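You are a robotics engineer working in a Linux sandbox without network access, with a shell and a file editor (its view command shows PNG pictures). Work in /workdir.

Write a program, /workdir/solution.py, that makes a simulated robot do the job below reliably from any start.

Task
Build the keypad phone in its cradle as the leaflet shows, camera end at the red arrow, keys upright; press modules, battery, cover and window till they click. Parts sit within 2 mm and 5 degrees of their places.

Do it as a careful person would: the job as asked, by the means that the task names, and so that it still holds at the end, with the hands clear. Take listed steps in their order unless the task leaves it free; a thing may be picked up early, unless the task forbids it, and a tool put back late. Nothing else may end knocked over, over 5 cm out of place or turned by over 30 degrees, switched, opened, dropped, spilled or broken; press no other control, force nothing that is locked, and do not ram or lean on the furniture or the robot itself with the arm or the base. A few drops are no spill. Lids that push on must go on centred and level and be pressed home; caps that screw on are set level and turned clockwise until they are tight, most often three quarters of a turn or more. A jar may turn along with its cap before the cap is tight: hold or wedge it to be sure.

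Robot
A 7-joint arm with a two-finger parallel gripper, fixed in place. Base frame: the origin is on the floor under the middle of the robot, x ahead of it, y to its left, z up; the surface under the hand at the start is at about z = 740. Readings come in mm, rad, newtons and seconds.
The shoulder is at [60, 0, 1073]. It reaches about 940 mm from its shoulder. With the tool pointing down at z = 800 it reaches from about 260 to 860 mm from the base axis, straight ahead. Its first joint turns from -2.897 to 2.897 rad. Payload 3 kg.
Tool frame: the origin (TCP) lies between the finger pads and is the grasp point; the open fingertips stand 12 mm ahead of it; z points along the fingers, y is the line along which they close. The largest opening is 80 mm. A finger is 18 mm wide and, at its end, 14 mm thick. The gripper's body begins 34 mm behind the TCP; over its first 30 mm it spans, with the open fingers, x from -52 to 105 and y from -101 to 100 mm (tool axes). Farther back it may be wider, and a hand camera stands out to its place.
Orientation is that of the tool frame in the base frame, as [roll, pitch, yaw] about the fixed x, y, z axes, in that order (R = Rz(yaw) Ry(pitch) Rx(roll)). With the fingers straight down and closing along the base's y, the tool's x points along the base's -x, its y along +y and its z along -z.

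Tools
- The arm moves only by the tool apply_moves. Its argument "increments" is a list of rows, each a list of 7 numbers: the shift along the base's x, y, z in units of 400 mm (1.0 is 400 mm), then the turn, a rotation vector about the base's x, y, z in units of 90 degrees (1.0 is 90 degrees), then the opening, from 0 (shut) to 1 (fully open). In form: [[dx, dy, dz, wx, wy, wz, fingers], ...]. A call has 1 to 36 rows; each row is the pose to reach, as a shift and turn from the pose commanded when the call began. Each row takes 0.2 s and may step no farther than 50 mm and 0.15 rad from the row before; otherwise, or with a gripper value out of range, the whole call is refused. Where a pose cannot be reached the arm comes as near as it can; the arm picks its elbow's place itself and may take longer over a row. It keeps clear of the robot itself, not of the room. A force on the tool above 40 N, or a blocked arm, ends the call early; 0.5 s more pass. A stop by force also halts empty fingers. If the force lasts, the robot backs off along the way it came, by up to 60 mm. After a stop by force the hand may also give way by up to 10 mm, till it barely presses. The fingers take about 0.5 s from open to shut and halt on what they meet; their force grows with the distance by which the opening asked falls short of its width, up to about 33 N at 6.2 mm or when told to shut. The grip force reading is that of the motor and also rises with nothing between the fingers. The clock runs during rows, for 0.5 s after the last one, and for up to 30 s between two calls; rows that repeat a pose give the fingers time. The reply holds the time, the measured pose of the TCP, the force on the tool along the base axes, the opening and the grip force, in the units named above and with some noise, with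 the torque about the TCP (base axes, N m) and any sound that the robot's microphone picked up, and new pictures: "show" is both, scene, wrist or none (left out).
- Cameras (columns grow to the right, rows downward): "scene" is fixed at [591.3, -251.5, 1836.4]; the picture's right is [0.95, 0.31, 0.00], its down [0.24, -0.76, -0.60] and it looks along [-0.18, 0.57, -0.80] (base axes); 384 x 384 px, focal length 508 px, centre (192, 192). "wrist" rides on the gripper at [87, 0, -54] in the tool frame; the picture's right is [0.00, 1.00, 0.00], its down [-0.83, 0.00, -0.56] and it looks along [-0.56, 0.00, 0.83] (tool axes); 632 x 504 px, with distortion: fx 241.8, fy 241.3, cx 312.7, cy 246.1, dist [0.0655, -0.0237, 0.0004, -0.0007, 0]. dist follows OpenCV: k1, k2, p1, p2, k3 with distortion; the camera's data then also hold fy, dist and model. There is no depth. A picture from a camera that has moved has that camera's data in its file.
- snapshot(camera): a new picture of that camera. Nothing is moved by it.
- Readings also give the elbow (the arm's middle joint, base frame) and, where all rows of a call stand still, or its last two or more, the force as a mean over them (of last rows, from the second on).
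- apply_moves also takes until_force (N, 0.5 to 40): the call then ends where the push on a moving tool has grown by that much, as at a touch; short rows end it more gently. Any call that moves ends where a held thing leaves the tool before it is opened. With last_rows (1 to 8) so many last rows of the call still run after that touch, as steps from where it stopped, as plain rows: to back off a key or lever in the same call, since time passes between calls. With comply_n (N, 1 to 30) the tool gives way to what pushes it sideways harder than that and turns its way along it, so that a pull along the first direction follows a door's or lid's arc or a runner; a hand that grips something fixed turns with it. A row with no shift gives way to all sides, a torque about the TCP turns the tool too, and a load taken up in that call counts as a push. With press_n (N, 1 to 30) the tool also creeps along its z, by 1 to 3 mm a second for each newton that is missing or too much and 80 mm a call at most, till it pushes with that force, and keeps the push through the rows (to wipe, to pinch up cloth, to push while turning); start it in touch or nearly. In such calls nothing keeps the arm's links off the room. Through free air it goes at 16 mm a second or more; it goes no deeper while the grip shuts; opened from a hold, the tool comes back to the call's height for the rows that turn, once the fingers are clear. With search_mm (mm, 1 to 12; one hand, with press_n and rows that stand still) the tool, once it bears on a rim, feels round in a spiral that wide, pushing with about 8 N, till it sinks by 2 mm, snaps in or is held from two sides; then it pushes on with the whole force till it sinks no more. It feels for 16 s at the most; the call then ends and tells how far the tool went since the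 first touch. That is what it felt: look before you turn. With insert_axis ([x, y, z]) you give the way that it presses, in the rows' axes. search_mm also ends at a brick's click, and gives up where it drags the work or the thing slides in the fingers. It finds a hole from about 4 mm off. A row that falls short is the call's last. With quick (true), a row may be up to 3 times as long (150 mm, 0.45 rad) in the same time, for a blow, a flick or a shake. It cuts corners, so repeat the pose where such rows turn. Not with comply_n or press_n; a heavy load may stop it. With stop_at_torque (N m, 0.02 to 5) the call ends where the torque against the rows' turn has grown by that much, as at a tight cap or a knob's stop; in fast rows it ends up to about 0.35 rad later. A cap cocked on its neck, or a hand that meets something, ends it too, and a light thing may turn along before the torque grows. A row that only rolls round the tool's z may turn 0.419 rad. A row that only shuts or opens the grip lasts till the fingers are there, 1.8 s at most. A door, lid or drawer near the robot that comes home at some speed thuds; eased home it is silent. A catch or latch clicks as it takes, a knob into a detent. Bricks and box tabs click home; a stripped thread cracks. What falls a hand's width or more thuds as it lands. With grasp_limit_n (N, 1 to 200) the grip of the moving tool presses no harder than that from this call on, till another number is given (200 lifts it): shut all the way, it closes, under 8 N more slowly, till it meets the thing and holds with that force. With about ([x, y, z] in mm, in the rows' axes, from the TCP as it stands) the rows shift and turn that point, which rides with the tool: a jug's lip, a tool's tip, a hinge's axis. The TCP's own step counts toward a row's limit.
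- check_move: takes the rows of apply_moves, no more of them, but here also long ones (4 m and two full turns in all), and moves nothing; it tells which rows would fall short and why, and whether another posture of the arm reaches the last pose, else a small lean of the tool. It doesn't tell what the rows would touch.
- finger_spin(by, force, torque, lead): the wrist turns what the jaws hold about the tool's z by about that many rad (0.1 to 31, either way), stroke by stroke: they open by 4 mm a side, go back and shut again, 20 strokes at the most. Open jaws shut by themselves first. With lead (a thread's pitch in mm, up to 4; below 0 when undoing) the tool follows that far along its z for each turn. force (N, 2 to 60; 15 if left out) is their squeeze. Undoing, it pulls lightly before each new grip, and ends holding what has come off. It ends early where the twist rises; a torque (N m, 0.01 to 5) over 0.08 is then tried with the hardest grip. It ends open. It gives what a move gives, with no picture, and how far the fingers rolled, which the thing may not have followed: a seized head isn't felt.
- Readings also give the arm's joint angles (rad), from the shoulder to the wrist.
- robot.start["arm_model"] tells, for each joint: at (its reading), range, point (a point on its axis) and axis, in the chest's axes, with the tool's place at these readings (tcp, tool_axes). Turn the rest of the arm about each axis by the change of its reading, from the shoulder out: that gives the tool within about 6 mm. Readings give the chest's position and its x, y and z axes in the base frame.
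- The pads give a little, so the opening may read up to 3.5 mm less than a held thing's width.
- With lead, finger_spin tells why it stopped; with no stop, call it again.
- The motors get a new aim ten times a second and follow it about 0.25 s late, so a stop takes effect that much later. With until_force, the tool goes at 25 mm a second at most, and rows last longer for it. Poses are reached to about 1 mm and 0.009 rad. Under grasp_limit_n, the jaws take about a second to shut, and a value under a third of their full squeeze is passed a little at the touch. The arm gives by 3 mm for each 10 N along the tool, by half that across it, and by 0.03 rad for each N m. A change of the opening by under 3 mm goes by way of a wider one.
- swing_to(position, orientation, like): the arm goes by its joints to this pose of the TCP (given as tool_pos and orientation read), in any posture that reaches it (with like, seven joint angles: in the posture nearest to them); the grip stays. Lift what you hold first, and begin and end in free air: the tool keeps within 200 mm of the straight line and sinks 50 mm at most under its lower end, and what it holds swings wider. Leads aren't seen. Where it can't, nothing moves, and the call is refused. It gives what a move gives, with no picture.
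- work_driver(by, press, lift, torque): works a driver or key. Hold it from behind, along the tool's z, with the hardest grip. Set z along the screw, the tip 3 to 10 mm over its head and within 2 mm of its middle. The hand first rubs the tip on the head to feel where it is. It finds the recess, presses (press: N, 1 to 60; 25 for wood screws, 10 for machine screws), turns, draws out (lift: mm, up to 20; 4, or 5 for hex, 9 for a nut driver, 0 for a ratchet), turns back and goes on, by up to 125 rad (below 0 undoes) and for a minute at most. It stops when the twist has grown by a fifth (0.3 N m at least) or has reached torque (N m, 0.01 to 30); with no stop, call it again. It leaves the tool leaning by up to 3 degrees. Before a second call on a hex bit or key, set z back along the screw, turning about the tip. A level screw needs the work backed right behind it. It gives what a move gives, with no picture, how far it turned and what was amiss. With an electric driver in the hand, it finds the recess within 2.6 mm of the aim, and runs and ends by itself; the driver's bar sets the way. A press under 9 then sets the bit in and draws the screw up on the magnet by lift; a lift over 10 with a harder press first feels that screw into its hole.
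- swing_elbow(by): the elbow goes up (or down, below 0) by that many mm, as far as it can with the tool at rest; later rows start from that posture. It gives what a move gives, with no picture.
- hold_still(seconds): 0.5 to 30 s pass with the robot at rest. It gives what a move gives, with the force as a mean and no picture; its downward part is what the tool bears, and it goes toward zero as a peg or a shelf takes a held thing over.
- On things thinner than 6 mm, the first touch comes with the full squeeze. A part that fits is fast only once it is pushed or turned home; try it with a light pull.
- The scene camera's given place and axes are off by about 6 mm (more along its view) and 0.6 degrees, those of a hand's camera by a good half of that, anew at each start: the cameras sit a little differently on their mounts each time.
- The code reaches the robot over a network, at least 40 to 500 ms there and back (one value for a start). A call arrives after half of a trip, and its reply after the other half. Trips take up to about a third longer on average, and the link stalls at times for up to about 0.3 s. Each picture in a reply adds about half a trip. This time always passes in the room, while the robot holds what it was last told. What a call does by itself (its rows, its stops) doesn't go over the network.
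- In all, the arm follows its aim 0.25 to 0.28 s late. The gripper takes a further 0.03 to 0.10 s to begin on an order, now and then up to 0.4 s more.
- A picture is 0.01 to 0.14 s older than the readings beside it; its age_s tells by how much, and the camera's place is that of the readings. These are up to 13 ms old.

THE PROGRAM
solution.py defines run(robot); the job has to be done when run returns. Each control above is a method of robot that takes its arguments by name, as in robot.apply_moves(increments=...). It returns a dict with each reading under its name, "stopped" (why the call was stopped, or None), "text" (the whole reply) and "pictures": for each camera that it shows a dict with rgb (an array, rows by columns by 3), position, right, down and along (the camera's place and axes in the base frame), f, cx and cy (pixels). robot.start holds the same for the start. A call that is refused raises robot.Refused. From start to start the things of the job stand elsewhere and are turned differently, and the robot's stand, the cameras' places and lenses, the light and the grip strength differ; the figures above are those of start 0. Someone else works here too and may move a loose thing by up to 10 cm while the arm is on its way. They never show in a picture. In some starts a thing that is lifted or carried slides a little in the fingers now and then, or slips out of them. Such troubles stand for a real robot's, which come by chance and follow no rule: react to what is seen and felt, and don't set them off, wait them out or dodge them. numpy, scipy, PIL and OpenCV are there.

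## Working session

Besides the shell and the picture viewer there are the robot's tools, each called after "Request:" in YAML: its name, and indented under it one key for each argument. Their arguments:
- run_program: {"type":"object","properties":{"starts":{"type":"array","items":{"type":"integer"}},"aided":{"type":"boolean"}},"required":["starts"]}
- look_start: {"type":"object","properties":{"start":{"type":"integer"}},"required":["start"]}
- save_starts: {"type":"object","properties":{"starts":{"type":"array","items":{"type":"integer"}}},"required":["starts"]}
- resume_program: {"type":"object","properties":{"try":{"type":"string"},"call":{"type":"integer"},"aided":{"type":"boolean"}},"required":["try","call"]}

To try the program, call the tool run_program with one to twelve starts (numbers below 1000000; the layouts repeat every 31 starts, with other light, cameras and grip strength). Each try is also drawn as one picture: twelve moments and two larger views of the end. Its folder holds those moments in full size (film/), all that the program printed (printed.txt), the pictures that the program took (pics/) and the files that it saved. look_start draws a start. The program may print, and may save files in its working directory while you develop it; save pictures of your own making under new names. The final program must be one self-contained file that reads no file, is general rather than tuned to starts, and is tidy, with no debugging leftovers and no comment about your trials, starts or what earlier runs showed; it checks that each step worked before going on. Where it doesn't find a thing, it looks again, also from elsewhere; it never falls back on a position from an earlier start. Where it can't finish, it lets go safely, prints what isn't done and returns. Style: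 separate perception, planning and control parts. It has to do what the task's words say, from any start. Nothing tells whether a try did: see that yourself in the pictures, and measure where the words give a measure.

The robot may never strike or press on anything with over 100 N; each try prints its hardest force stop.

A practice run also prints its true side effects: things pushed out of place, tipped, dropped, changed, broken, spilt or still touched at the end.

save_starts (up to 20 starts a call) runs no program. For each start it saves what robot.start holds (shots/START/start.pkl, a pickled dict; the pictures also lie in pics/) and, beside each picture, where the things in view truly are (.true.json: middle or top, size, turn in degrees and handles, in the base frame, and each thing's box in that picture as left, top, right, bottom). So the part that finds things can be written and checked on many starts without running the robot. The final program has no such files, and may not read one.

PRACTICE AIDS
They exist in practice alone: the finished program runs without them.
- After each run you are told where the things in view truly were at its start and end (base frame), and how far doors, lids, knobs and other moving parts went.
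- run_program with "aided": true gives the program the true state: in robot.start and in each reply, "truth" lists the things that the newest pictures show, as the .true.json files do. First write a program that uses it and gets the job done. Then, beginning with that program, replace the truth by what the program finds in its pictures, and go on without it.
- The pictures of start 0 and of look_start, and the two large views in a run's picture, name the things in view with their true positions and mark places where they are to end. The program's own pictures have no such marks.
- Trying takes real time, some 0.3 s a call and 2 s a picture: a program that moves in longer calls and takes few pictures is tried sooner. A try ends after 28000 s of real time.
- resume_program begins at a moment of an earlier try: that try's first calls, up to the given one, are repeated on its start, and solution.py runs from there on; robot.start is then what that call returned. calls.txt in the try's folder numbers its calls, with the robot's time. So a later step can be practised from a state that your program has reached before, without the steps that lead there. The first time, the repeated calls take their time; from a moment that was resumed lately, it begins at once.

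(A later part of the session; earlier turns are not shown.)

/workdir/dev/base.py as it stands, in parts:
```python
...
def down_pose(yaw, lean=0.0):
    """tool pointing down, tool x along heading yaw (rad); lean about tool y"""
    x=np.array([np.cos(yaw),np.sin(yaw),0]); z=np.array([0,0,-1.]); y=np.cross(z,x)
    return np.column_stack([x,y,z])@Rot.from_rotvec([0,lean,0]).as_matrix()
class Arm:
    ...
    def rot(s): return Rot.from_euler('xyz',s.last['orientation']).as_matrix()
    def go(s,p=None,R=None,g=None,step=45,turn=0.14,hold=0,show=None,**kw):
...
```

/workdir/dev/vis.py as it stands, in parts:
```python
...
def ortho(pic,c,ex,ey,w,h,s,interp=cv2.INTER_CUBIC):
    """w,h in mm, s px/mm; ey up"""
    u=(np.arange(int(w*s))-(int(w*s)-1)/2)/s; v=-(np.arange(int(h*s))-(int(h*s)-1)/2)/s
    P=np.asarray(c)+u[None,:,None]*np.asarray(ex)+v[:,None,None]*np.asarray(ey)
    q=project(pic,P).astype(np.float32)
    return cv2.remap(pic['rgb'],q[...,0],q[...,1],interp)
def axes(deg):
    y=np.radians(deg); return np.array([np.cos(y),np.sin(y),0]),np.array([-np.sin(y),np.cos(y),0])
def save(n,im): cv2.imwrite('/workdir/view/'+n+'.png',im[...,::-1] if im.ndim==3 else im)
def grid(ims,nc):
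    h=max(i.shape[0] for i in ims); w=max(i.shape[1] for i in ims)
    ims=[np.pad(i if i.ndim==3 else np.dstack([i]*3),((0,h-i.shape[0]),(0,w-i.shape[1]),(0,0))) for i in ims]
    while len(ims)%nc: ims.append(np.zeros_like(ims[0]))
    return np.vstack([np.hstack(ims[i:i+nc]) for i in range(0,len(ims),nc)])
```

Request:
run_program:
  starts: [10]
  aided: true

```text
start 10: the program ran to its end; ended at 32 s after 16 calls; force stops 0; side effects: none; picture: runs/005_start10/film.png
truly, at the start (base frame, mm): back shell middle [360.0, 578.0, 751.0], turned -46.0 degrees; main board middle [283.0, 657.0, 756.0], turned -46.0 degrees; number keypad middle [401.0, 321.0, 758.0], turned -54.0 degrees; call keypad middle [456.0, 244.0, 758.0], turned -54.0 degrees; charging port middle [171.0, 499.0, 756.0], turned -46.0 degrees; flat battery middle [245.0, 466.0, 757.0], turned -46.0 degrees; vibration motor middle [122.0, 550.0, 756.0], turned -46.0 degrees; loudspeaker middle [214.0, 541.0, 756.0], turned -46.0 degrees; square camera middle [165.0, 591.0, 756.0], turned -46.0 degrees; display middle [512.0, 303.0, 757.0], turned -54.0 degrees; earpiece middle [550.0, 250.0, 757.0], turned -54.0 degrees; front cover middle [488.0, 395.0, 750.0], turned 112.0 degrees; screen window middle [605.0, 345.0, 755.0], turned -54.0 degrees; parts board middle [259.0, 574.0, 747.0], turned -46.0 degrees; parts board middle [517.0, 322.0, 747.0], turned -54.0 degrees; leaflet middle [640.0, 613.0, 873.0], turned -47.0 degrees
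truly, at the end (base frame, mm): back shell middle [360.0, 578.0, 751.0], turned -46.0 degrees; main board middle [283.0, 657.0, 756.0], turned -46.0 degrees; number keypad middle [401.0, 321.0, 758.0], turned -54.0 degrees; call keypad middle [456.0, 244.0, 758.0], turned -54.0 degrees; charging port middle [171.0, 499.0, 756.0], turned -46.0 degrees; flat battery middle [245.0, 466.0, 757.0], turned -46.0 degrees; vibration motor middle [122.0, 550.0, 756.0], turned -46.0 degrees; loudspeaker middle [214.0, 541.0, 756.0], turned -46.0 degrees; square camera middle [165.0, 591.0, 756.0], turned -46.0 degrees; display middle [512.0, 303.0, 757.0], turned -54.0 degrees; earpiece middle [550.0, 250.0, 757.0], turned -54.0 degrees; front cover middle [488.0, 395.0, 750.0], turned 112.0 degrees; screen window middle [605.0, 345.0, 755.0], turned -54.0 degrees; parts board middle [517.0, 322.0, 747.0], turned -54.0 degrees; leaflet middle [640.0, 613.0, 873.0], turned -47.0 degrees; parts board middle [259.0, 574.0, 747.0], turned -46.0 degrees
A [291.4, 604.3, 910.4] [289.16181138 603.12692268 911.58218848] [ 0.006   0.0025 -1.    ]
STOP None ['out of reach, approached as far as the arm can: row 4 (row 4: the arm is stretched; short by 31.0 mm and 0.0 rad)']
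back shell [373.6, 606.8, 814.9] [373.6 606.8 814.9] [ 0.0063  0.0068 -1.    ]
STOP None ['out of reach, approached as far as the arm can: row 1 (row 1: the arm is stretched; short by 30.0 mm and 0.0 rad)']
main board [369.5, 608.5, 814.8] [369.5 608.5 814.8] [ 0.0056  0.0048 -1.    ]
square camera [195.1, 615.2, 787.9] [195.16181138 620.12692268 787.58218848] [ 0.0052  0.0044 -1.    ]
vibration motor [153.4, 575.8, 788.2] [152.16181138 579.12692268 787.58218848] [ 0.0056  0.0046 -1.    ]
charging port [201.0, 525.4, 789.0] [201.16181138 528.12692268 787.58218848] [ 0.0054  0.0047 -1.    ]
loudspeaker [242.4, 567.8, 787.6] [244.16181138 570.12692268 787.58218848] [ 0.0051  0.0045 -1.    ]
flat battery [274.4, 494.8, 791.4] [275.16181138 495.12692268 788.58218848] [ 0.0053  0.0043 -1.    ]
cradle [455.5, 508.5, 808.9] [455.16181138 509.12692268 806.58218848] [ 0.005   0.0044 -1.    ]
cradle [453.9, 510.4, 918.9] [455.16181138 509.12692268 916.58218848] [ 0.0053  0.0047 -1.    ]
front cover [525.2, 410.2, 790.1] [526.87668182 410.70719903 791.58218848] [ 1.3e-03  1.0e-04 -1.0e+00]
number keypad [432.0, 343.9, 789.6] [434.92196286 345.64574865 789.58218848] [ 0.0041  0.0028 -1.    ]
call keypad [489.3, 265.5, 789.4] [489.92196286 268.64574865 789.58218848] [ 0.0038  0.0026 -1.    ]
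display [544.7, 327.5, 788.9] [545.92196286 327.64574865 788.58218848] [ 0.0039  0.0027 -1.    ]
earpiece [583.9, 274.1, 790.2] [583.92196286 274.64574865 788.58218848] [ 0.004   0.0025 -1.    ]
STOP None ['out of reach, approached as far as the arm can: row 3 (row 3: the arm is stretched; short by 12.0 mm and 0.0 rad)']
window [629.8, 360.3, 788.2] [629.8 360.3 788.2] [ 0.0049  0.0031 -1.    ]
```

View /workdir/view/leafz.png

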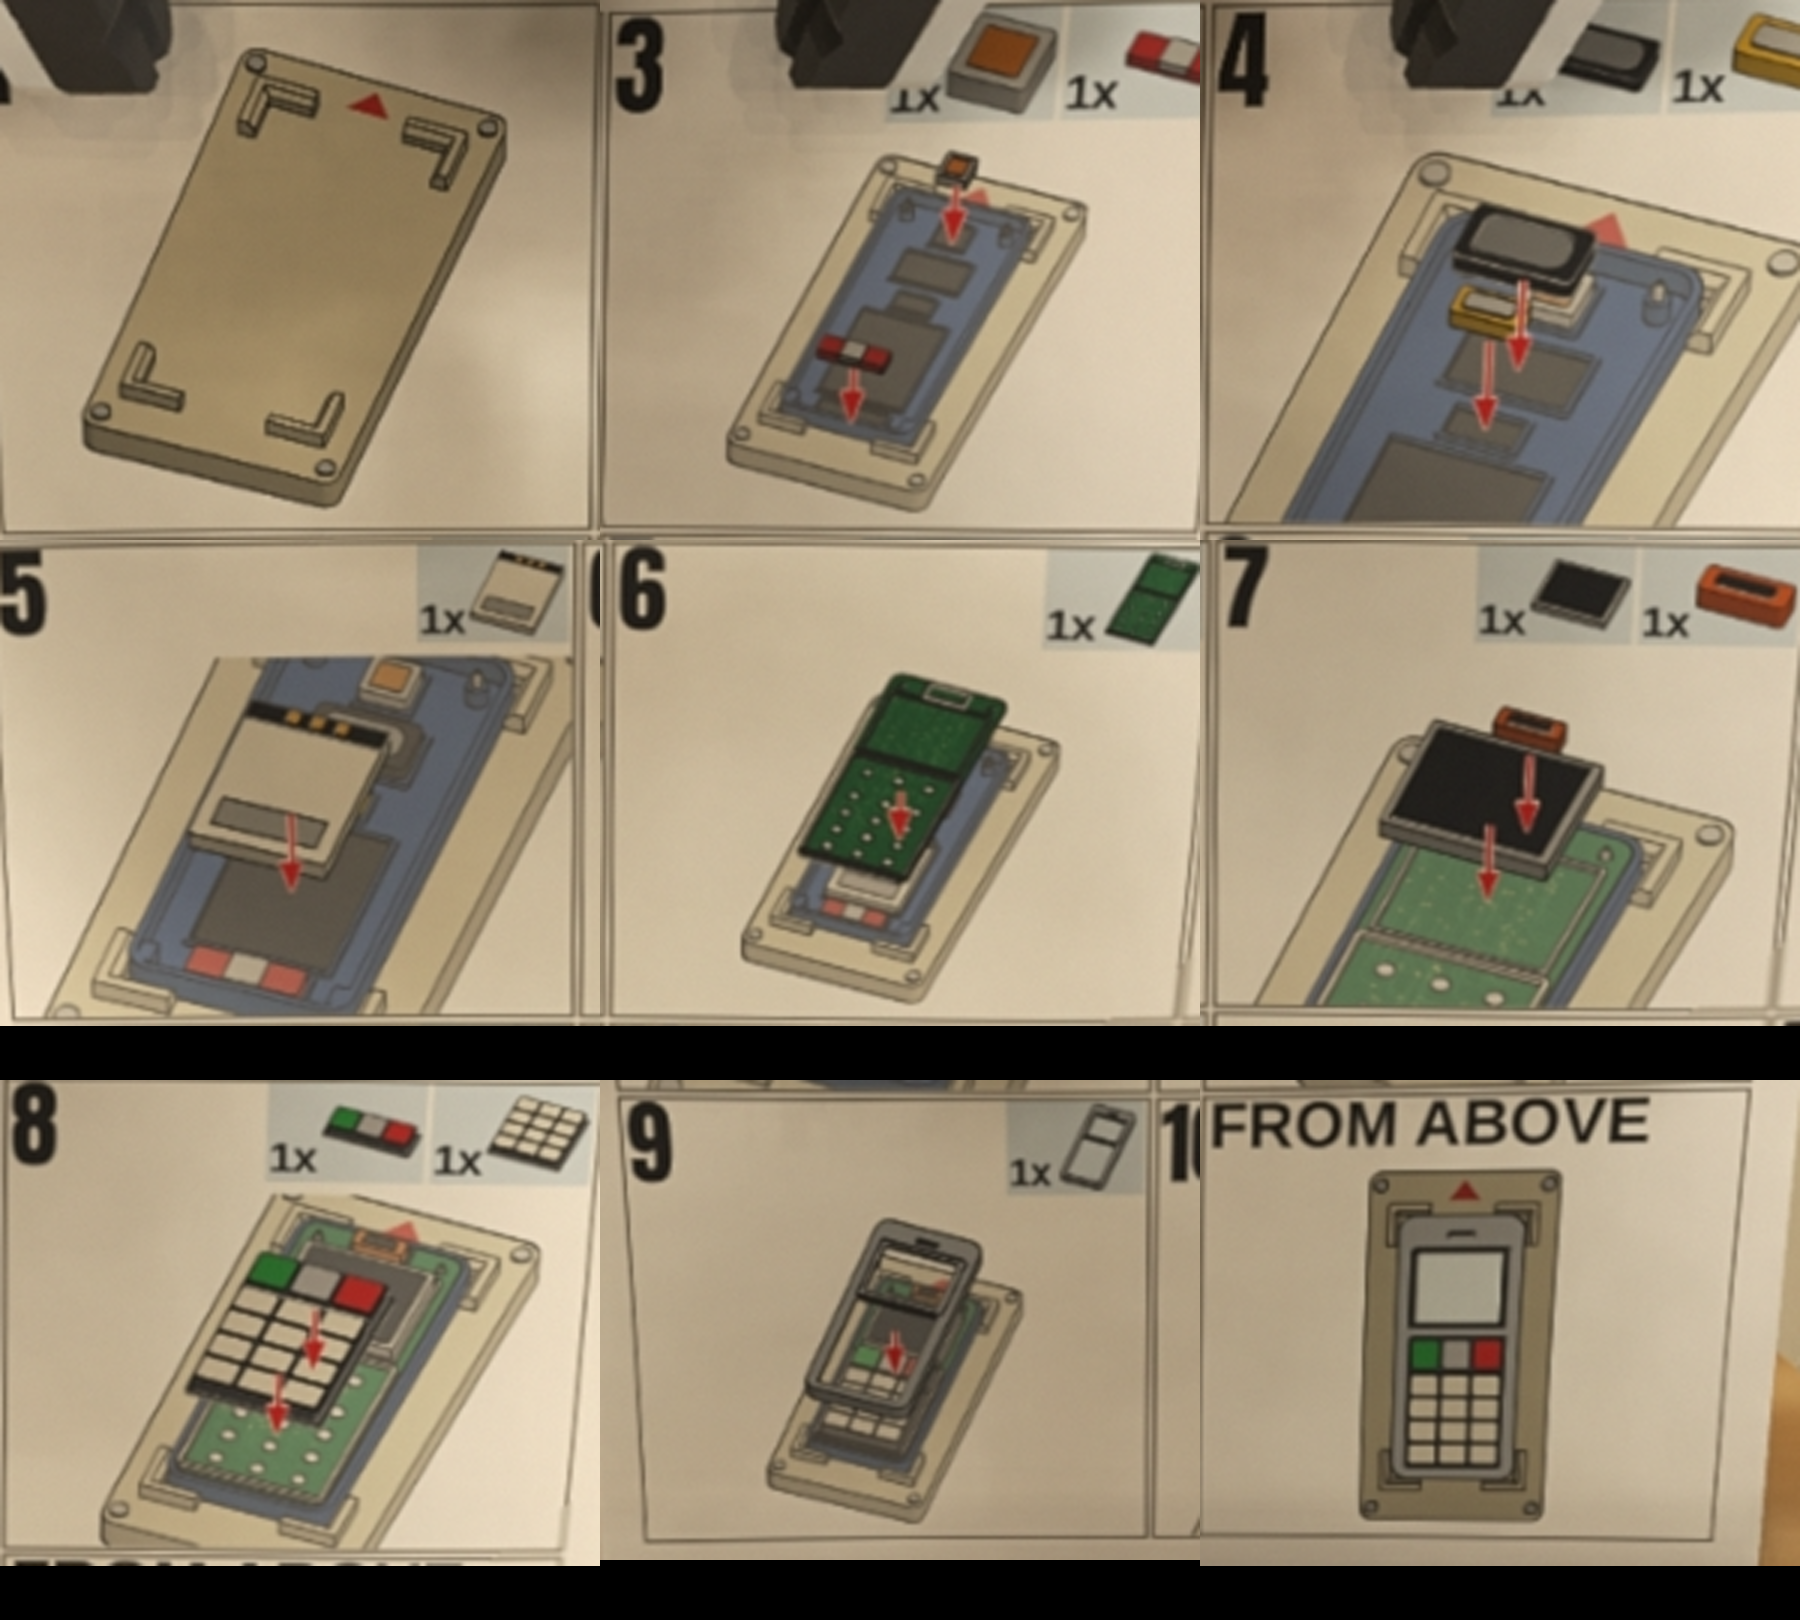

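```bash
cd /workdir && python3 - <<'E'
import sys; sys.path.insert(0,'/workdir/dev')
from vis import *
o=pickle.load(open('/workdir/runs/005_start10/out.pkl','rb'))
save('raw',grid([o[i][3]['pictures']['wrist']['rgb'] for i in (0,1,7,8,9,10)],3))
ims=[]
for i in (3,4,5,6,7,11,12,13,14,15):
    n,c,yaw,r=o[i]
    ex,ey=axes(yaw)
    ims.append(ortho(r['pictures']['wrist'],[c[0],c[1],759],ex,ey,64,64,6))
save('small',grid(ims,5))
E
```

```text
(no output)
```

View /workdir/view/raw.png

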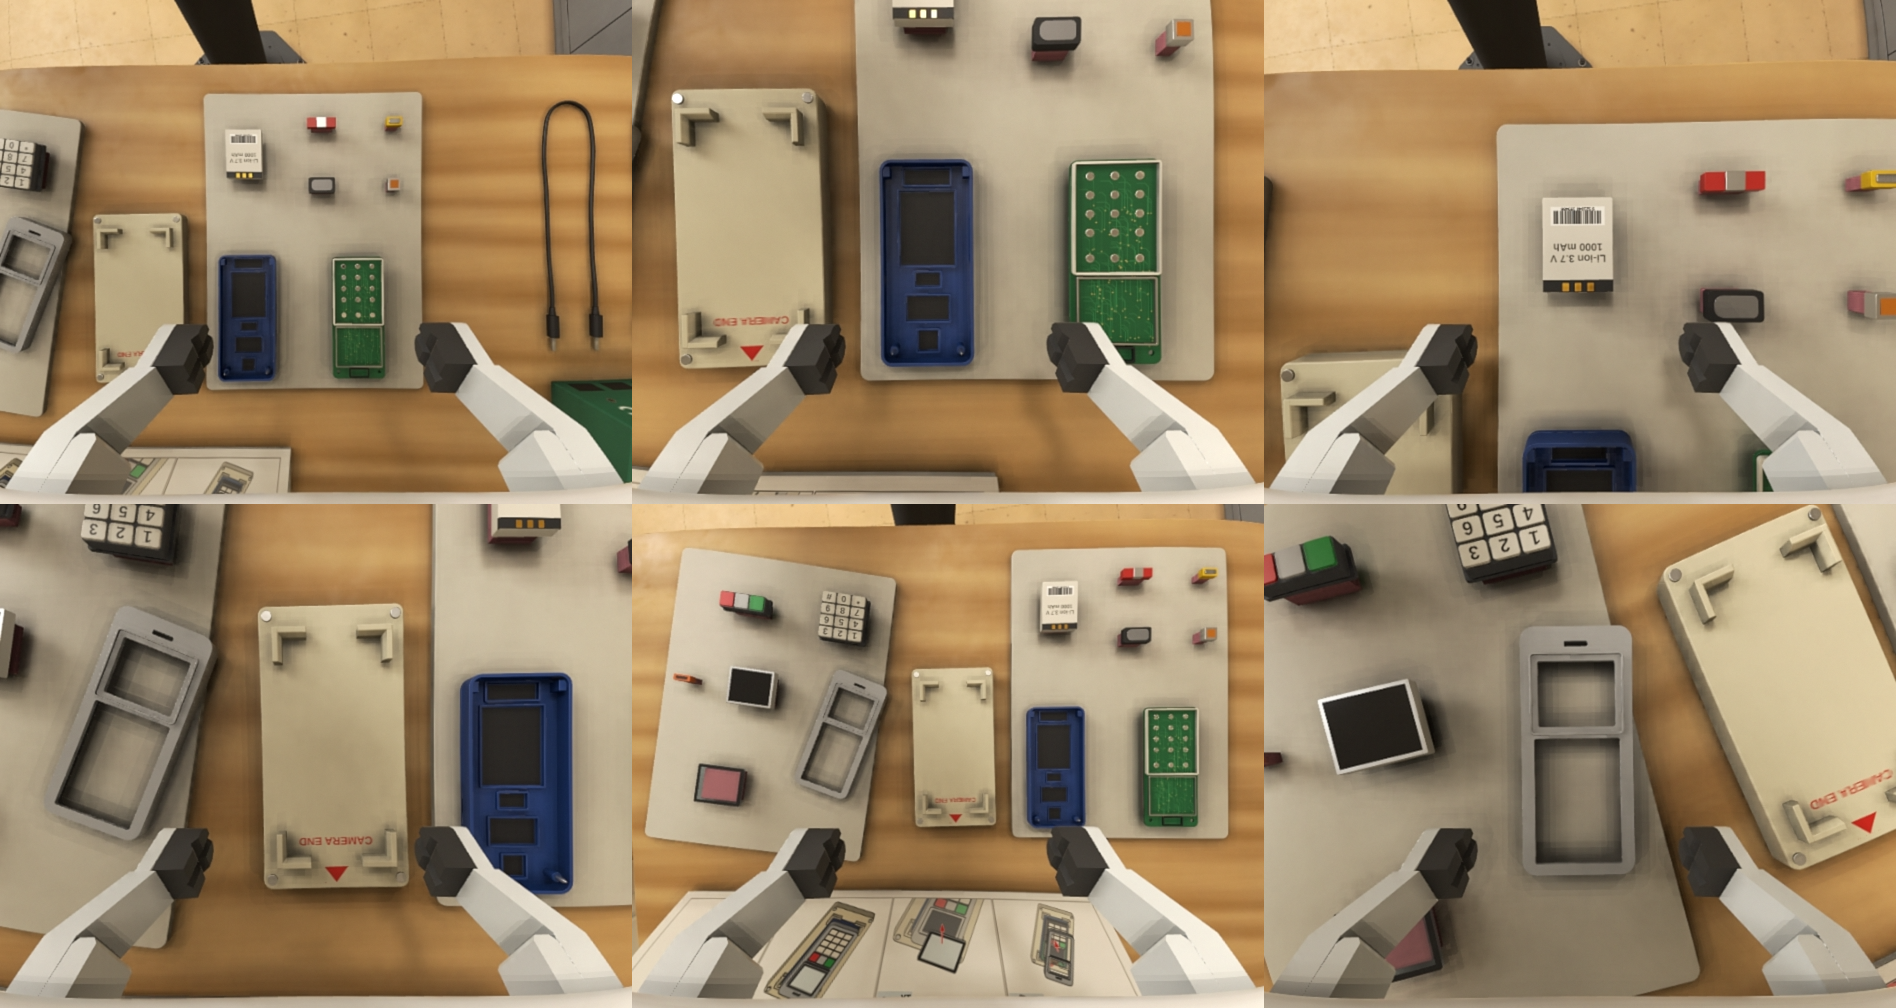

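View /workdir/view/small.png

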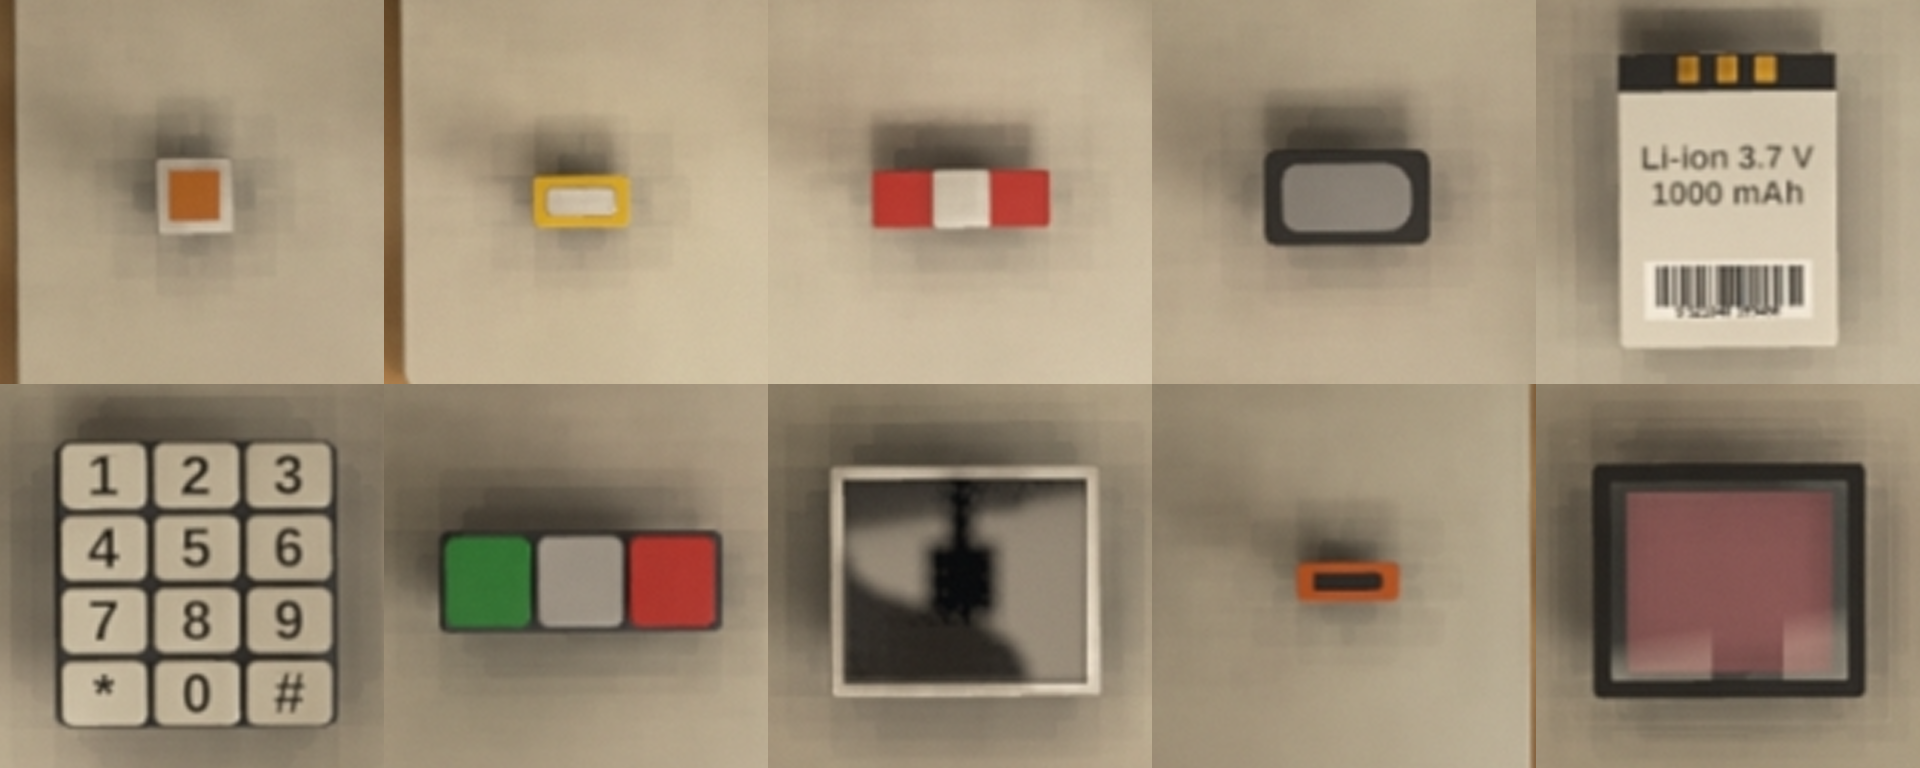

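```bash
cd /workdir && cat > dev/ex3.py <<'E'
def run(robot):
    a=Arm(robot)
    np.set_printoptions(precision=2,suppress=True)
    def err(tag):
        print(tag,a.last['time_s'],a.pos-a.p,1000*Rot.from_matrix(a.rot@a.R.T).as_rotvec(),a.last['contact_force'],a.last.get('mean force'))
    R=down_pose(np.radians(-136))
    a.go([425,480,900],R); err('go')
    for i in range(3):
        a.last=robot.hold_still(seconds=0.5); err('still')
    a.go([425,480,800],R); err('go')
    for i in range(3):
        a.last=robot.hold_still(seconds=0.5); err('still')
    for d in [(0.3,0,0)]*6+[(-0.3,0,0)]*6+[(0,0.5,0)]*4+[(0,-.5,0)]*4+[(0,0,-1)]*5+[(0,0,1)]*5:
        a.go(a.p+d); err(str(d))
    for d in [(30,0,0),(-30,0,0),(0,30,0),(0,-30,0),(0,0,30),(0,0,-30),(-150,100,0),(150,-100,0)]:
        a.go(a.p+d); err(str(d))
        a.last=robot.hold_still(seconds=1); err('  still')
    for d in (90,0,-90,0):
        a.go(R=down_pose(np.radians(-136+d))); err('turn %d'%d)
        a.last=robot.hold_still(seconds=1); err('  still')
    print(a.last)
E
cat dev/base.py dev/ex3.py > solution.py
```

```text
(no output)
```

Request:
run_program:
  starts: [10]

```text
start 10: the program ran to its end; ended at 80 s after 62 calls; force stops 0; side effects: none; picture: runs/006_start10/film.png
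truly, at the start (base frame, mm): back shell middle [360.0, 578.0, 751.0], turned -46.0 degrees; main board middle [283.0, 657.0, 756.0], turned -46.0 degrees; number keypad middle [401.0, 321.0, 758.0], turned -54.0 degrees; call keypad middle [456.0, 244.0, 758.0], turned -54.0 degrees; charging port middle [171.0, 499.0, 756.0], turned -46.0 degrees; flat battery middle [245.0, 466.0, 757.0], turned -46.0 degrees; vibration motor middle [122.0, 550.0, 756.0], turned -46.0 degrees; loudspeaker middle [214.0, 541.0, 756.0], turned -46.0 degrees; square camera middle [165.0, 591.0, 756.0], turned -46.0 degrees; display middle [512.0, 303.0, 757.0], turned -54.0 degrees; earpiece middle [550.0, 250.0, 757.0], turned -54.0 degrees; front cover middle [488.0, 395.0, 750.0], turned 112.0 degrees; screen window middle [605.0, 345.0, 755.0], turned -54.0 degrees; parts board middle [259.0, 574.0, 747.0], turned -46.0 degrees; parts board middle [517.0, 322.0, 747.0], turned -54.0 degrees; leaflet middle [640.0, 613.0, 873.0], turned -47.0 degrees
truly, at the end (base frame, mm): back shell middle [360.0, 578.0, 751.0], turned -46.0 degrees; main board middle [283.0, 657.0, 756.0], turned -46.0 degrees; number keypad middle [401.0, 321.0, 758.0], turned -54.0 degrees; call keypad middle [456.0, 244.0, 758.0], turned -54.0 degrees; charging port middle [171.0, 499.0, 756.0], turned -46.0 degrees; flat battery middle [245.0, 466.0, 757.0], turned -46.0 degrees; vibration motor middle [122.0, 550.0, 756.0], turned -46.0 degrees; loudspeaker middle [214.0, 541.0, 756.0], turned -46.0 degrees; square camera middle [165.0, 591.0, 756.0], turned -46.0 degrees; display middle [512.0, 303.0, 757.0], turned -54.0 degrees; front cover middle [488.0, 395.0, 750.0], turned 112.0 degrees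; screen window middle [605.0, 345.0, 755.0], turned -54.0 degrees; parts board middle [517.0, 322.0, 747.0], turned -54.0 degrees; parts board middle [259.0, 574.0, 747.0], turned -46.0 degrees; leaflet middle [640.0, 613.0, 873.0], turned -47.0 degrees
 44.2 [-1.5 -1.3  0.1] [-3.97 -1.06 -0.35] [-0.9, 0.6, -0.5] None
  still 45.9 [-1.6 -1.3  0.4] [-1.15 -1.11 -0.35] [-0.3, 0.2, -0.1] [0.09, 0.22, 0.01]
(0, -30, 0) 47.0 [ 0.9 -0.6  1.9] [ 0.25 -2.54  1.65] [-0.4, 0.6, -0.1] None
  still 48.7 [ 1.1 -0.8  1.8] [-1.15 -1.11 -0.35] [-0.6, 0.0, 0.0] [0.02, 0.23, -0.14]
(0, 0, 30) 49.6 [ 1.1 -2.4  3.4] [ 0.24 -2.55 -0.35] [0.0, 0.9, 0.0] None
  still 51.3 [ 1.2 -2.1  3.4] [-1.15 -1.11 -0.35] [-0.5, 0.0, 0.2] [0.05, 0.08, 0.12]
(0, 0, -30) 52.2 [-1.1 -1.2  3.1] [ 0.24 -2.55 -0.35] [-0.1, 0.5, -0.2] None
  still 53.9 [-1.4 -1.4  2.1] [-1.15 -1.11 -0.35] [0.0, -0.9, 0.1] [-0.09, -0.09, 0.02]
(-150, 100, 0) 55.6 [-0.8  3.3  1.3] [-4.03 -3.88 -1.35] [0.6, 0.0, -0.1] None
  still 57.3 [-1.3  3.5  1.7] [-1.87 -1.8  -0.35] [0.4, 0.4, -0.1] [0.14, -0.19, 0.01]
(150, -100, 0) 59.0 [-2.4  1.8  0.6] [0.43 0.41 3.65] [0.0, 0.9, -0.6] None
  still 60.8 [-1.6  1.2  0.5] [-1.15 -1.11  0.65] [0.2, 0.4, 0.4] [-0.02, 0.08, 0.09]
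turn 90 63.9 [ 0.8  0.5 -0.5] [ 1.11 -1.14  5.85] [0.4, -0.5, 0.1] None
  still 65.6 [ 0.9  0.4 -0.4] [ 1.11 -1.14  1.85] [-0.7, 0.5, 0.2] [0.04, -0.03, 0.12]
turn 0 68.7 [-0.3  0.1  1.1] [ 3.23 -1.06 -3.35] [0.3, -0.6, 0.3] None
  still 70.4 [-0.2 -0.1  1. ] [ 2.53 -0.33 -0.35] [0.3, -0.3, -0.7] [-0.06, 0.02, -0.15]
turn -90 73.6 [0.2 0.5 0.7] [-1.75  4.69  0.26] [0.2, 0.5, 0.1] None
  still 75.3 [-0.2  0.2  0.3] [0.38 5.36 2.27] [-0.7, 0.2, 0.0] [-0.08, -0.03, -0.01]
turn 0 78.5 [ 0.   0.1 -0.8] [-2.53  0.33 -0.35] [0.5, 0.2, -0.4] None
  still 80.2 [ 0.5  0.3 -0.6] [-3.97 -1.06  1.65] [-0.1, -0.3, 0.5] [0.0, 0.12, -0.13]
{'stopped': None, 'text': 'time_s: 80.2\ntool_pos: [425.5, 480.3, 799.4]\norientation: [-3.138, -0.002, -2.372]\ncontact_force: [-0.1, -0.3, 0.5]\nmean force: [0.0, 0.12, -0.13]\nmoment: [0.01, -0.02, -0.02]\nfinger_gap: 80.1\ngripper_force: 0.1\njoint angles: [0.887, 0.588, 0.033, 2.0, -0.04, 0.555, 0.18]\nelbow: [212.9, 190.4, 1287.7]\nchest position: [-0.0, 0.0, 1073.2]\nchest axes: [[1.0, 0.0, 0.0], [0.0, 1.0, 0.0], [0.0, 0.0, 1.0]]', 'time_s': 80.2, 'tool_pos': [425.5, 480.3, 799.4], 'orientation': [-3.138, -0.002, -2.372], 'contact_force': [-0.1, -0.3, 0.5], 'mean force': [0.0, 0.12, -0.13], 'moment': [0.01, -0.02, -0.02], 'finger_gap': 80.1, 'gripper_force': 0.1, 'joint angles': [0.887, 0.588, 0.033, 2.0, -0.04, 0.555, 0.18], 'elbow': [212.9, 190.4, 1287.7], 'chest position': [-0.0, 0.0, 1073.2], 'chest axes': [[1.0, 0.0, 0.0], [0.0, 1.0, 0.0], [0.0, 0.0, 1.0]], 'pictures': {}}
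```

```bash
cd /workdir && cat $(ls -d runs/* | tail -1)/printed.txt | cut -c1-1200
```

```text
go 1.9 [0.9 0.8 1.2] [-1.19 -3.94  3.64] [-1.1, -0.2, 1.2] None
still 3.1 [0.9 0.6 0.5] [-0.51 -4.65 -2.36] [0.8, 0.1, -1.3] [0.14, 0.11, -0.12]
still 4.3 [0.9 0.6 0.5] [-0.51 -4.65 -2.36] [0.0, -0.4, 0.6] [-0.08, 0.06, -0.01]
still 5.5 [0.9 0.6 0.5] [-0.51 -4.65 -2.36] [-1.0, 0.2, -0.1] [-0.11, -0.25, -0.09]
go 6.8 [2.8 2.  1. ] [-1.2  -3.93 -2.36] [-0.2, -0.3, -0.2] None
still 8.0 [2.4 1.8 1.1] [-0.51 -4.65 -2.36] [-0.5, -0.1, -0.8] [-0.1, -0.17, 0.04]
still 9.2 [2.4 1.8 1.1] [-1.2  -3.93 -2.36] [0.5, 0.2, -0.5] [0.16, -0.15, 0.1]
still 10.4 [2.4 1.8 1.1] [-1.2  -3.93 -2.36] [-0.4, 0.2, 0.1] [0.16, -0.13, -0.01]
(0.3, 0, 0) 11.3 [1.9 0.8 1.3] [-0.51 -4.65 -2.36] [-0.5, -0.7, 0.3] None
(0.3, 0, 0) 12.2 [1.7 0.7 0.1] [-1.2  -3.93 -2.36] [0.5, -0.2, -0.1] None
(0.3, 0, 0) 13.2 [1.4 0.8 0.4] [-0.51 -4.65 -2.36] [-1.0, 0.3, 0.4] None
(0.3, 0, 0) 14.1 [1.1 0.8 0.3] [-1.2  -3.93 -2.36] [0.7, 0.5, -0.1] None
(0.3, 0, 0) 15.0 [ 0.8 -0.4  0.2] [-0.51 -4.65 -2.36] [0.6, 0.1, 0.1] None
(0.3, 0, 0) 15.9 [ 0.5 -0.4  0.1] [-1.2  -3.93 -2.36] [0.5, -1.1, -0.4] None
(-0.3, 0, 0) 16.8 [ 0.8 -0.3  0.1] [-1.2  -3.93 -2.36] [0.7, 0.0, 0.9] None
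(-0.3, 0, 0) 17.8 [-0.2 -0.1 -0.9] [-1.2  -3.93 -2.36] [-0.1, 0.8, -0.6] None
(-0.3, 0, 0) 18.6 [ 0.2 -0.1 -0.8] [-1.2  -3.93 -2.36] [0.3, -1.0, 0.1] None
(-0.3, 0, 0) 19.6 [ 0.5 -0.1 -0.8] [-1.2  -3.93 -2.36] [0.1, -0.1, -1.6] None
(-0.3, 0, 0) 20.4 [ 0.4 -0.5 -0.7] [-1.2  -3.93 -2.36] [0.9, 0.0, -0.2] None
(-0.3, 0, 0) 21.4 [-0.4 -0.4 -0.4] [-0.51 -4.65 -2.36] [1.2, 0.1, -1.0] None
(0, 0.5, 0) 22.3 [-0.2  0.2 -0.5] [-1.2  -3.93 -2.36] [0.3, -0.4, 0.4] None
(0, 0.5, 0) 23.2 [-1.   0.9 -0.4] [-1.2  -3.93 -0.36] [0.0, -0.1, 0.0] None
(0, 0.5, 0) 24.1 [-0.9  0.3 -0.4] [-1.2  -3.93 -1.36] [-0.4, 0.2, -0.3] None
(0, 0.5, 0) 25.0 [-0.8  0.6 -0.4] [-1.2  -3.93 -1.36] [-0.2, -0.6, -0.3] None
(0, -0.5, 0) 26.1 [-0.7  0.6 -0.1] [-1.2  -3.93 -1.36] [-0.6, 0.0, 0.0] None
(0, -0.5, 0) 27.0 [ 0.   0.1 -0.1] [-0.5  -4.65 -1.36] [-0.2, 0.4, 0.1] None
(0, -0.5, 0) 28.0 [ 0.2 -0.4  0.3] [-0.5  -4.65 -1.36] [0.5, 0.0, -0.6] None
(0, -0.5, 0) 28.9 [ 0.1 -0.9  0.1] [-0.5  -4.65 -1.36] [-0.1, 0.2, 1.0] None
(0, 0, -1) 29.8 [-1.4 -0.8  1. ] [-1.2  -3.93 -1.36] [1.0, -0.3, -0.1] None
(0, 0, -1) 30.7 [-1.1 -0.6 -0.5] [-1.2  -3.93 -1.36] [0.0, -0.1, -0.4] None
(0, 0, -1) 31.6 [-1.1  0.1 -0.7] [-1.2  -3.93 -1.36] [-0.6, -0.1, -0.2] None
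(0, 0, -1) 32.5 [0.1 0.  0.3] [-1.2  -3.93 -1.36] [-0.8, 0.4, -0.4] None
(0, 0, -1) 33.4 [0.1 1.  0.5] [-1.2  -3.93 -1.36] [0.1, 0.0, 0.2] None
(0, 0, 1) 34.3 [ 0.  -0.1  0.6] [-0.5  -4.65 -1.36] [-0.2, -0.4, 0.2] None
(0, 0, 1) 35.2 [-0.2  0.1  0.3] [-1.2  -3.93 -1.36] [0.3, -0.5, 0.3] None
(0, 0, 1) 36.1 [-0.2  0.1 -0.5] [-1.2  -3.93 -1.36] [0.0, 0.2, 0.5] None
(0, 0, 1) 37.1 [ 0.1 -0.1 -0.2] [-0.5  -4.65 -1.36] [-0.7, -0.2, 0.2] None
(0, 0, 1) 38.0 [ 0.  -0.1 -0.5] [-0.5  -4.65 -1.36] [0.1, -0.4, 0.7] None
(30, 0, 0) 39.0 [-0.2 -1.6  0.8] [-1.15 -1.11  0.65] [-0.4, -0.2, -0.1] None
  still 40.7 [ 0.3 -2.1  0.7] [-1.15 -1.11  0.65] [-0.1, -0.2, 0.3] [-0.07, 0.01, -0.08]
(-30, 0, 0) 41.6 [-0.7  0.1  2.3] [ 0.19 -5.37 -0.36] [-0.7, 0.6, 0.2] None
  still 43.3 [-0.9  0.   1.8] [-1.15 -1.11 -0.35] [0.5, 0.1, -0.2] [-0.07, -0.12, 0.06]
(0, 30, 0) 44.2 [-1.5 -1.3  0.1] [-3.97 -1.06 -0.35] [-0.9, 0.6, -0.5] None
  still 45.9 [-1.6 -1.3  0.4] [-1.15 -1.11 -0.35] [-0.3, 0.2, -0.1] [0.09, 0.22, 0.01]
(0, -30, 0) 47.0 [ 0.9 -0.6  1.9] [ 0.25 -2.54  1.65] [-0.4, 0.6, -0.1] None
  still 48.7 [ 1.1 -0.8  1.8] [-1.15 -1.11 -0.35] [-0.6, 0.0, 0.0] [0.02, 0.23, -0.14]
(0, 0, 30) 49.6 [ 1.1 -2.4  3.4] [ 0.24 -2.55 -0.35] [0.0, 0.9, 0.0] None
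  still 51.3 [ 1.2 -2.1  3.4] [-1.15 -1.11 -0.35] [-0.5, 0.0, 0.2] [0.05, 0.08, 0.12]
(0, 0, -30) 52.2 [-1.1 -1.2  3.1] [ 0.24 -2.55 -0.35] [-0.1, 0.5, -0.2] None
  still 53.9 [-1.4 -1.4  2.1] [-1.15 -1.11 -0.35] [0.0, -0.9, 0.1] [-0.09, -0.09, 0.02]
(-150, 100, 0) 55.6 [-0.8  3.3  1.3] [-4.03 -3.88 -1.35] [0.6, 0.0, -0.1] None
  still 57.3 [-1.3  3.5  1.7] [-1.87 -1.8  -0.35] [0.4, 0.4, -0.1] [0.14, -0.19, 0.01]
(150, -100, 0) 59.0 [-2.4  1.8  0.6] [0.43 0.41 3.65] [0.0, 0.9, -0.6] None
  still 60.8 [-1.6  1.2  0.5] [-1.15 -1.11  0.65] [0.2, 0.4, 0.4] [-0.02, 0.08, 0.09]
turn 90 63.9 [ 0.8  0.5 -0.5] [ 1.11 -1.14  5.85] [0.4, -0.5, 0.1] None
  still 65.6 [ 0.9  0.4 -0.4] [ 1.11 -1.14  1.85] [-0.7, 0.5, 0.2] [0.04, -0.03, 0.12]
turn 0 68.7 [-0.3  0.1  1.1] [ 3.23 -1.06 -3.35] [0.3, -0.6, 0.3] None
  still 70.4 [-0.2 -0.1  1. ] [ 2.53 -0.33 -0.35] [0.3, -0.3, -0.7] [-0.06, 0.02, -0.15]
turn -90 73.6 [0.2 0.5 0.7] [-1.75  4.69  0.26] [0.2, 0.5, 0.1] None
  still 75.3 [-0.2  0.2  0.3] [0.38 5.36 2.27] [-0.7, 0.2, 0.0] [-0.08, -0.03, -0.01]
turn 0 78.5 [ 0.   0.1 -0.8] [-2.53  0.33 -0.35] [0.5, 0.2, -0.4] None
  still 80.2 [ 0.5  0.3 -0.6] [-3.97 -1.06  1.65] [-0.1, -0.3, 0.5] [0.0, 0.12, -0.13]
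{'stopped': None, 'text': 'time_s: 80.2\ntool_pos: [425.5, 480.3, 799.4]\norientation: [-3.138, -0.002, -2.372]\ncontact_force: [-0.1, -0.3, 0.5]\nmean force: [0.0, 0.12, -0.13]\nmoment: [0.01, -0.02, -0.02]\nfinger_gap: 80.1\ngripper_force: 0.1\njoint angles: [0.887, 0.588, 0.033, 2.0, -0.04, 0.555, 0.18]\nelbow: [212.9, 190.4, 1287.7]\nchest position: [-0.0, 0.0, 1073.2]\nchest axes: [[1.0, 0.0, 0.0], [0.0, 1.0, 0.0], [0.0, 0.0, 1.0]]', 'time_s': 80.2, 'tool_pos': [425.5, 480.3, 799.4], 'orientation': [-3.138, -0.002, -2.372], 'contact_force': [-0.1, -0.3, 0.5], 'mean force': [0.0, 0.12, -0.13], 'moment': [0.01, -0.02, -0.02], 'finger_gap': 80.1, 'gripper_force': 0.1, 'joint angles': [0.887, 0.588, 0.033, 2.0, -0.04, 0.555, 0.18], 'elbow': [212.9, 190.4, 1287.7], 'chest position': [-0.0, 0.0, 1073.2], 'chest axes': [[1.0, 0.0, 0.0], [0.0, 1.0, 0.0], [0.0, 0.0, 1.0]], 'pictures': {}}
```

```bash
cd /workdir && cat > dev/ex4.py <<'E'
def run(robot):
    a=Arm(robot)
    np.set_printoptions(precision=2,suppress=True)
    def err(tag):
        print(tag,a.last['time_s'],a.pos-a.p,1000*Rot.from_matrix(a.rot@a.R.T).as_rotvec(),a.last['stopped'])
    def rows(tag,ds,**kw):
        a.last=robot.apply_moves(increments=[[d[0]/400,d[1]/400,d[2]/400,0,0,0,1] for d in ds],**kw)
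        a.p=a.p+ds[-1]; err(tag)
    R=down_pose(np.radians(-136))
    a.go([425,480,850],R); err('go')
    for i in range(8): rows('zero',[(0,0,0)])
    for i in range(4): rows('zero5',[(0,0,0)]*5)
    for i in range(8): rows('0.01',[(0.01,0,0)])
    for i in range(8): rows('0.1',[(0.1,0,0)])
    for i in range(8): rows('0.3+hold',[(0.3,0,0)]*5)
    for i in range(8): rows('-1z until',[(0,0,-1)],until_force=5)
    for i in range(8): rows('-1z comply',[(0,0,-1)],comply_n=5)
    for i in range(8): rows('+1z quick',[(0,0,1)],quick=True)
    for i in range(6): rows('-5z rows',[(0,0,-k) for k in range(1,6)])
    for i in range(6): rows('+5z',[(0,0,5)])
    for i in range(4): rows('press',[(0,0,0)],press_n=3)
    print(a.last['text'])
E
cat dev/base.py dev/ex4.py > solution.py
```

```text
(no output)
```

Request:
run_program:
  starts: [10]
  aided: true

```text
start 10: the program ran to its end; ended at 86 s after 77 calls; force stops 0; side effects: none; picture: runs/007_start10/film.png
truly, at the start (base frame, mm): back shell middle [360.0, 578.0, 751.0], turned -46.0 degrees; main board middle [283.0, 657.0, 756.0], turned -46.0 degrees; number keypad middle [401.0, 321.0, 758.0], turned -54.0 degrees; call keypad middle [456.0, 244.0, 758.0], turned -54.0 degrees; charging port middle [171.0, 499.0, 756.0], turned -46.0 degrees; flat battery middle [245.0, 466.0, 757.0], turned -46.0 degrees; vibration motor middle [122.0, 550.0, 756.0], turned -46.0 degrees; loudspeaker middle [214.0, 541.0, 756.0], turned -46.0 degrees; square camera middle [165.0, 591.0, 756.0], turned -46.0 degrees; display middle [512.0, 303.0, 757.0], turned -54.0 degrees; earpiece middle [550.0, 250.0, 757.0], turned -54.0 degrees; front cover middle [488.0, 395.0, 750.0], turned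 112.0 degrees; screen window middle [605.0, 345.0, 755.0], turned -54.0 degrees; parts board middle [259.0, 574.0, 747.0], turned -46.0 degrees; parts board middle [517.0, 322.0, 747.0], turned -54.0 degrees; leaflet middle [640.0, 613.0, 873.0], turned -47.0 degrees
truly, at the end (base frame, mm): back shell middle [360.0, 578.0, 751.0], turned -46.0 degrees; main board middle [283.0, 657.0, 756.0], turned -46.0 degrees; number keypad middle [401.0, 321.0, 758.0], turned -54.0 degrees; call keypad middle [456.0, 244.0, 758.0], turned -54.0 degrees; charging port middle [171.0, 499.0, 756.0], turned -46.0 degrees; flat battery middle [245.0, 466.0, 757.0], turned -46.0 degrees; vibration motor middle [122.0, 550.0, 756.0], turned -46.0 degrees; loudspeaker middle [214.0, 541.0, 756.0], turned -46.0 degrees; square camera middle [165.0, 591.0, 756.0], turned -46.0 degrees; display middle [512.0, 303.0, 757.0], turned -54.0 degrees; front cover middle [488.0, 395.0, 750.0], turned 112.0 degrees; screen window middle [605.0, 345.0, 755.0], turned -54.0 degrees; parts board middle [517.0, 322.0, 747.0], turned -54.0 degrees; parts board middle [259.0, 574.0, 747.0], turned -46.0 degrees; leaflet middle [640.0, 613.0, 873.0], turned -47.0 degrees
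8  0.6  -0.1 ] [-6.8  -1.01  0.66] None
-1z until 50.2 [-0.78  0.1   0.4 ] [-4.69 -1.75 -1.35] None
-1z until 51.2 [-1.08  0.4   0.6 ] [-5.41 -2.45  0.65] None
-1z until 52.1 [-0.08  0.2   0.4 ] [-5.41 -2.45  0.65] None
-1z comply 53.0 [0.02 0.8  0.2 ] [-5.41 -2.45  0.65] None
-1z comply 54.0 [0.02 1.   0.4 ] [-5.41 -2.45  0.65] None
-1z comply 54.9 [-0.18  1.1   0.2 ] [-5.41 -2.45  0.65] None
-1z comply 55.8 [-0.08  1.    0.2 ] [-5.41 -2.45  0.65] None
-1z comply 56.7 [0.02 1.1  0.3 ] [-5.41 -2.45  0.65] None
-1z comply 57.6 [-0.18  1.    0.2 ] [-5.41 -2.45  0.65] None
-1z comply 58.5 [-0.08  0.9   0.2 ] [-5.41 -2.45  0.65] None
-1z comply 59.4 [-0.08  1.1   0.2 ] [-6.11 -1.73  0.66] None
+1z quick 60.4 [0.02 0.9  0.4 ] [-5.41 -2.45  0.65] None
+1z quick 61.3 [-0.08  1.2   0.5 ] [-5.41 -2.45  0.65] None
+1z quick 62.2 [-0.28  0.2   0.4 ] [-5.41 -2.45  0.65] None
+1z quick 63.1 [-0.18  0.6   0.9 ] [-5.41 -2.45  0.65] None
+1z quick 64.1 [-0.18  0.2   1.  ] [-5.41 -2.45  0.65] None
+1z quick 65.0 [-0.18  0.2   1.  ] [-5.41 -2.45  0.65] None
+1z quick 65.9 [0.02 0.4  0.7 ] [-5.41 -2.45  0.65] None
+1z quick 66.8 [0.02 1.4  0.8 ] [-6.11 -1.73  0.66] None
-5z rows 68.5 [-0.18  0.9   1.8 ] [-5.41 -2.45  0.65] None
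-5z rows 70.2 [-0.08  1.1   1.5 ] [-5.41 -2.45  0.65] None
-5z rows 71.9 [-0.28  0.7   0.9 ] [-5.41 -2.45  0.65] None
-5z rows 73.7 [-0.08  1.4   0.6 ] [-5.41 -2.45  0.65] None
-5z rows 75.4 [0.72 0.7  0.6 ] [-5.41 -2.44 -1.35] None
-5z rows 77.1 [ 0.22 -0.1   0.4 ] [-6.08 -0.31 -0.34] None
+5z 78.0 [-0.68  0.3   1.6 ] [-4.69 -1.75 -0.35] None
+5z 78.9 [-0.48 -0.7   0.3 ] [-4.69 -1.75 -0.35] None
+5z 79.8 [-0.68 -0.1   0.7 ] [-4.69 -1.75 -0.35] None
+5z 80.8 [-0.38  0.2   0.7 ] [-4.69 -1.75 -0.35] None
+5z 81.7 [-0.38  0.1   0.9 ] [-4.69 -1.75 -0.35] None
+5z 82.6 [-0.58 -0.1   0.4 ] [-6.08 -0.31 -0.34] None
press 83.5 [-0.68 -0.1  -0.6 ] [-4.69 -1.75 -0.35] None
press 84.5 [-0.58  0.   -1.5 ] [-4.69 -1.75 -0.35] None
press 85.4 [-0.38  0.1  -2.5 ] [-4.69 -1.75 -0.35] None
press 86.3 [-0.58  0.   -3.8 ] [-4.69 -1.75 -0.35] None
time_s: 86.3
tool_pos: [427.7, 480.0, 838.2]
orientation: [-3.137, -0.002, -2.374]
contact_force: [0.0, -0.8, 0.0]
moment: [-0.01, 0.0, 0.03]
finger_gap: 80.1
gripper_force: 0.1
joint angles: [0.852, 0.51, 0.066, 2.007, -0.061, 0.628, 0.192]
elbow: [204.6, 176.9, 1309.1]
joints allow a turn about the tool's z of: [2.443, -4.363]
chest position: [-0.0, 0.0, 1073.2]
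chest axes: [[1.0, 0.0, 0.0], [0.0, 1.0, 0.0], [0.0, 0.0, 1.0]]
```

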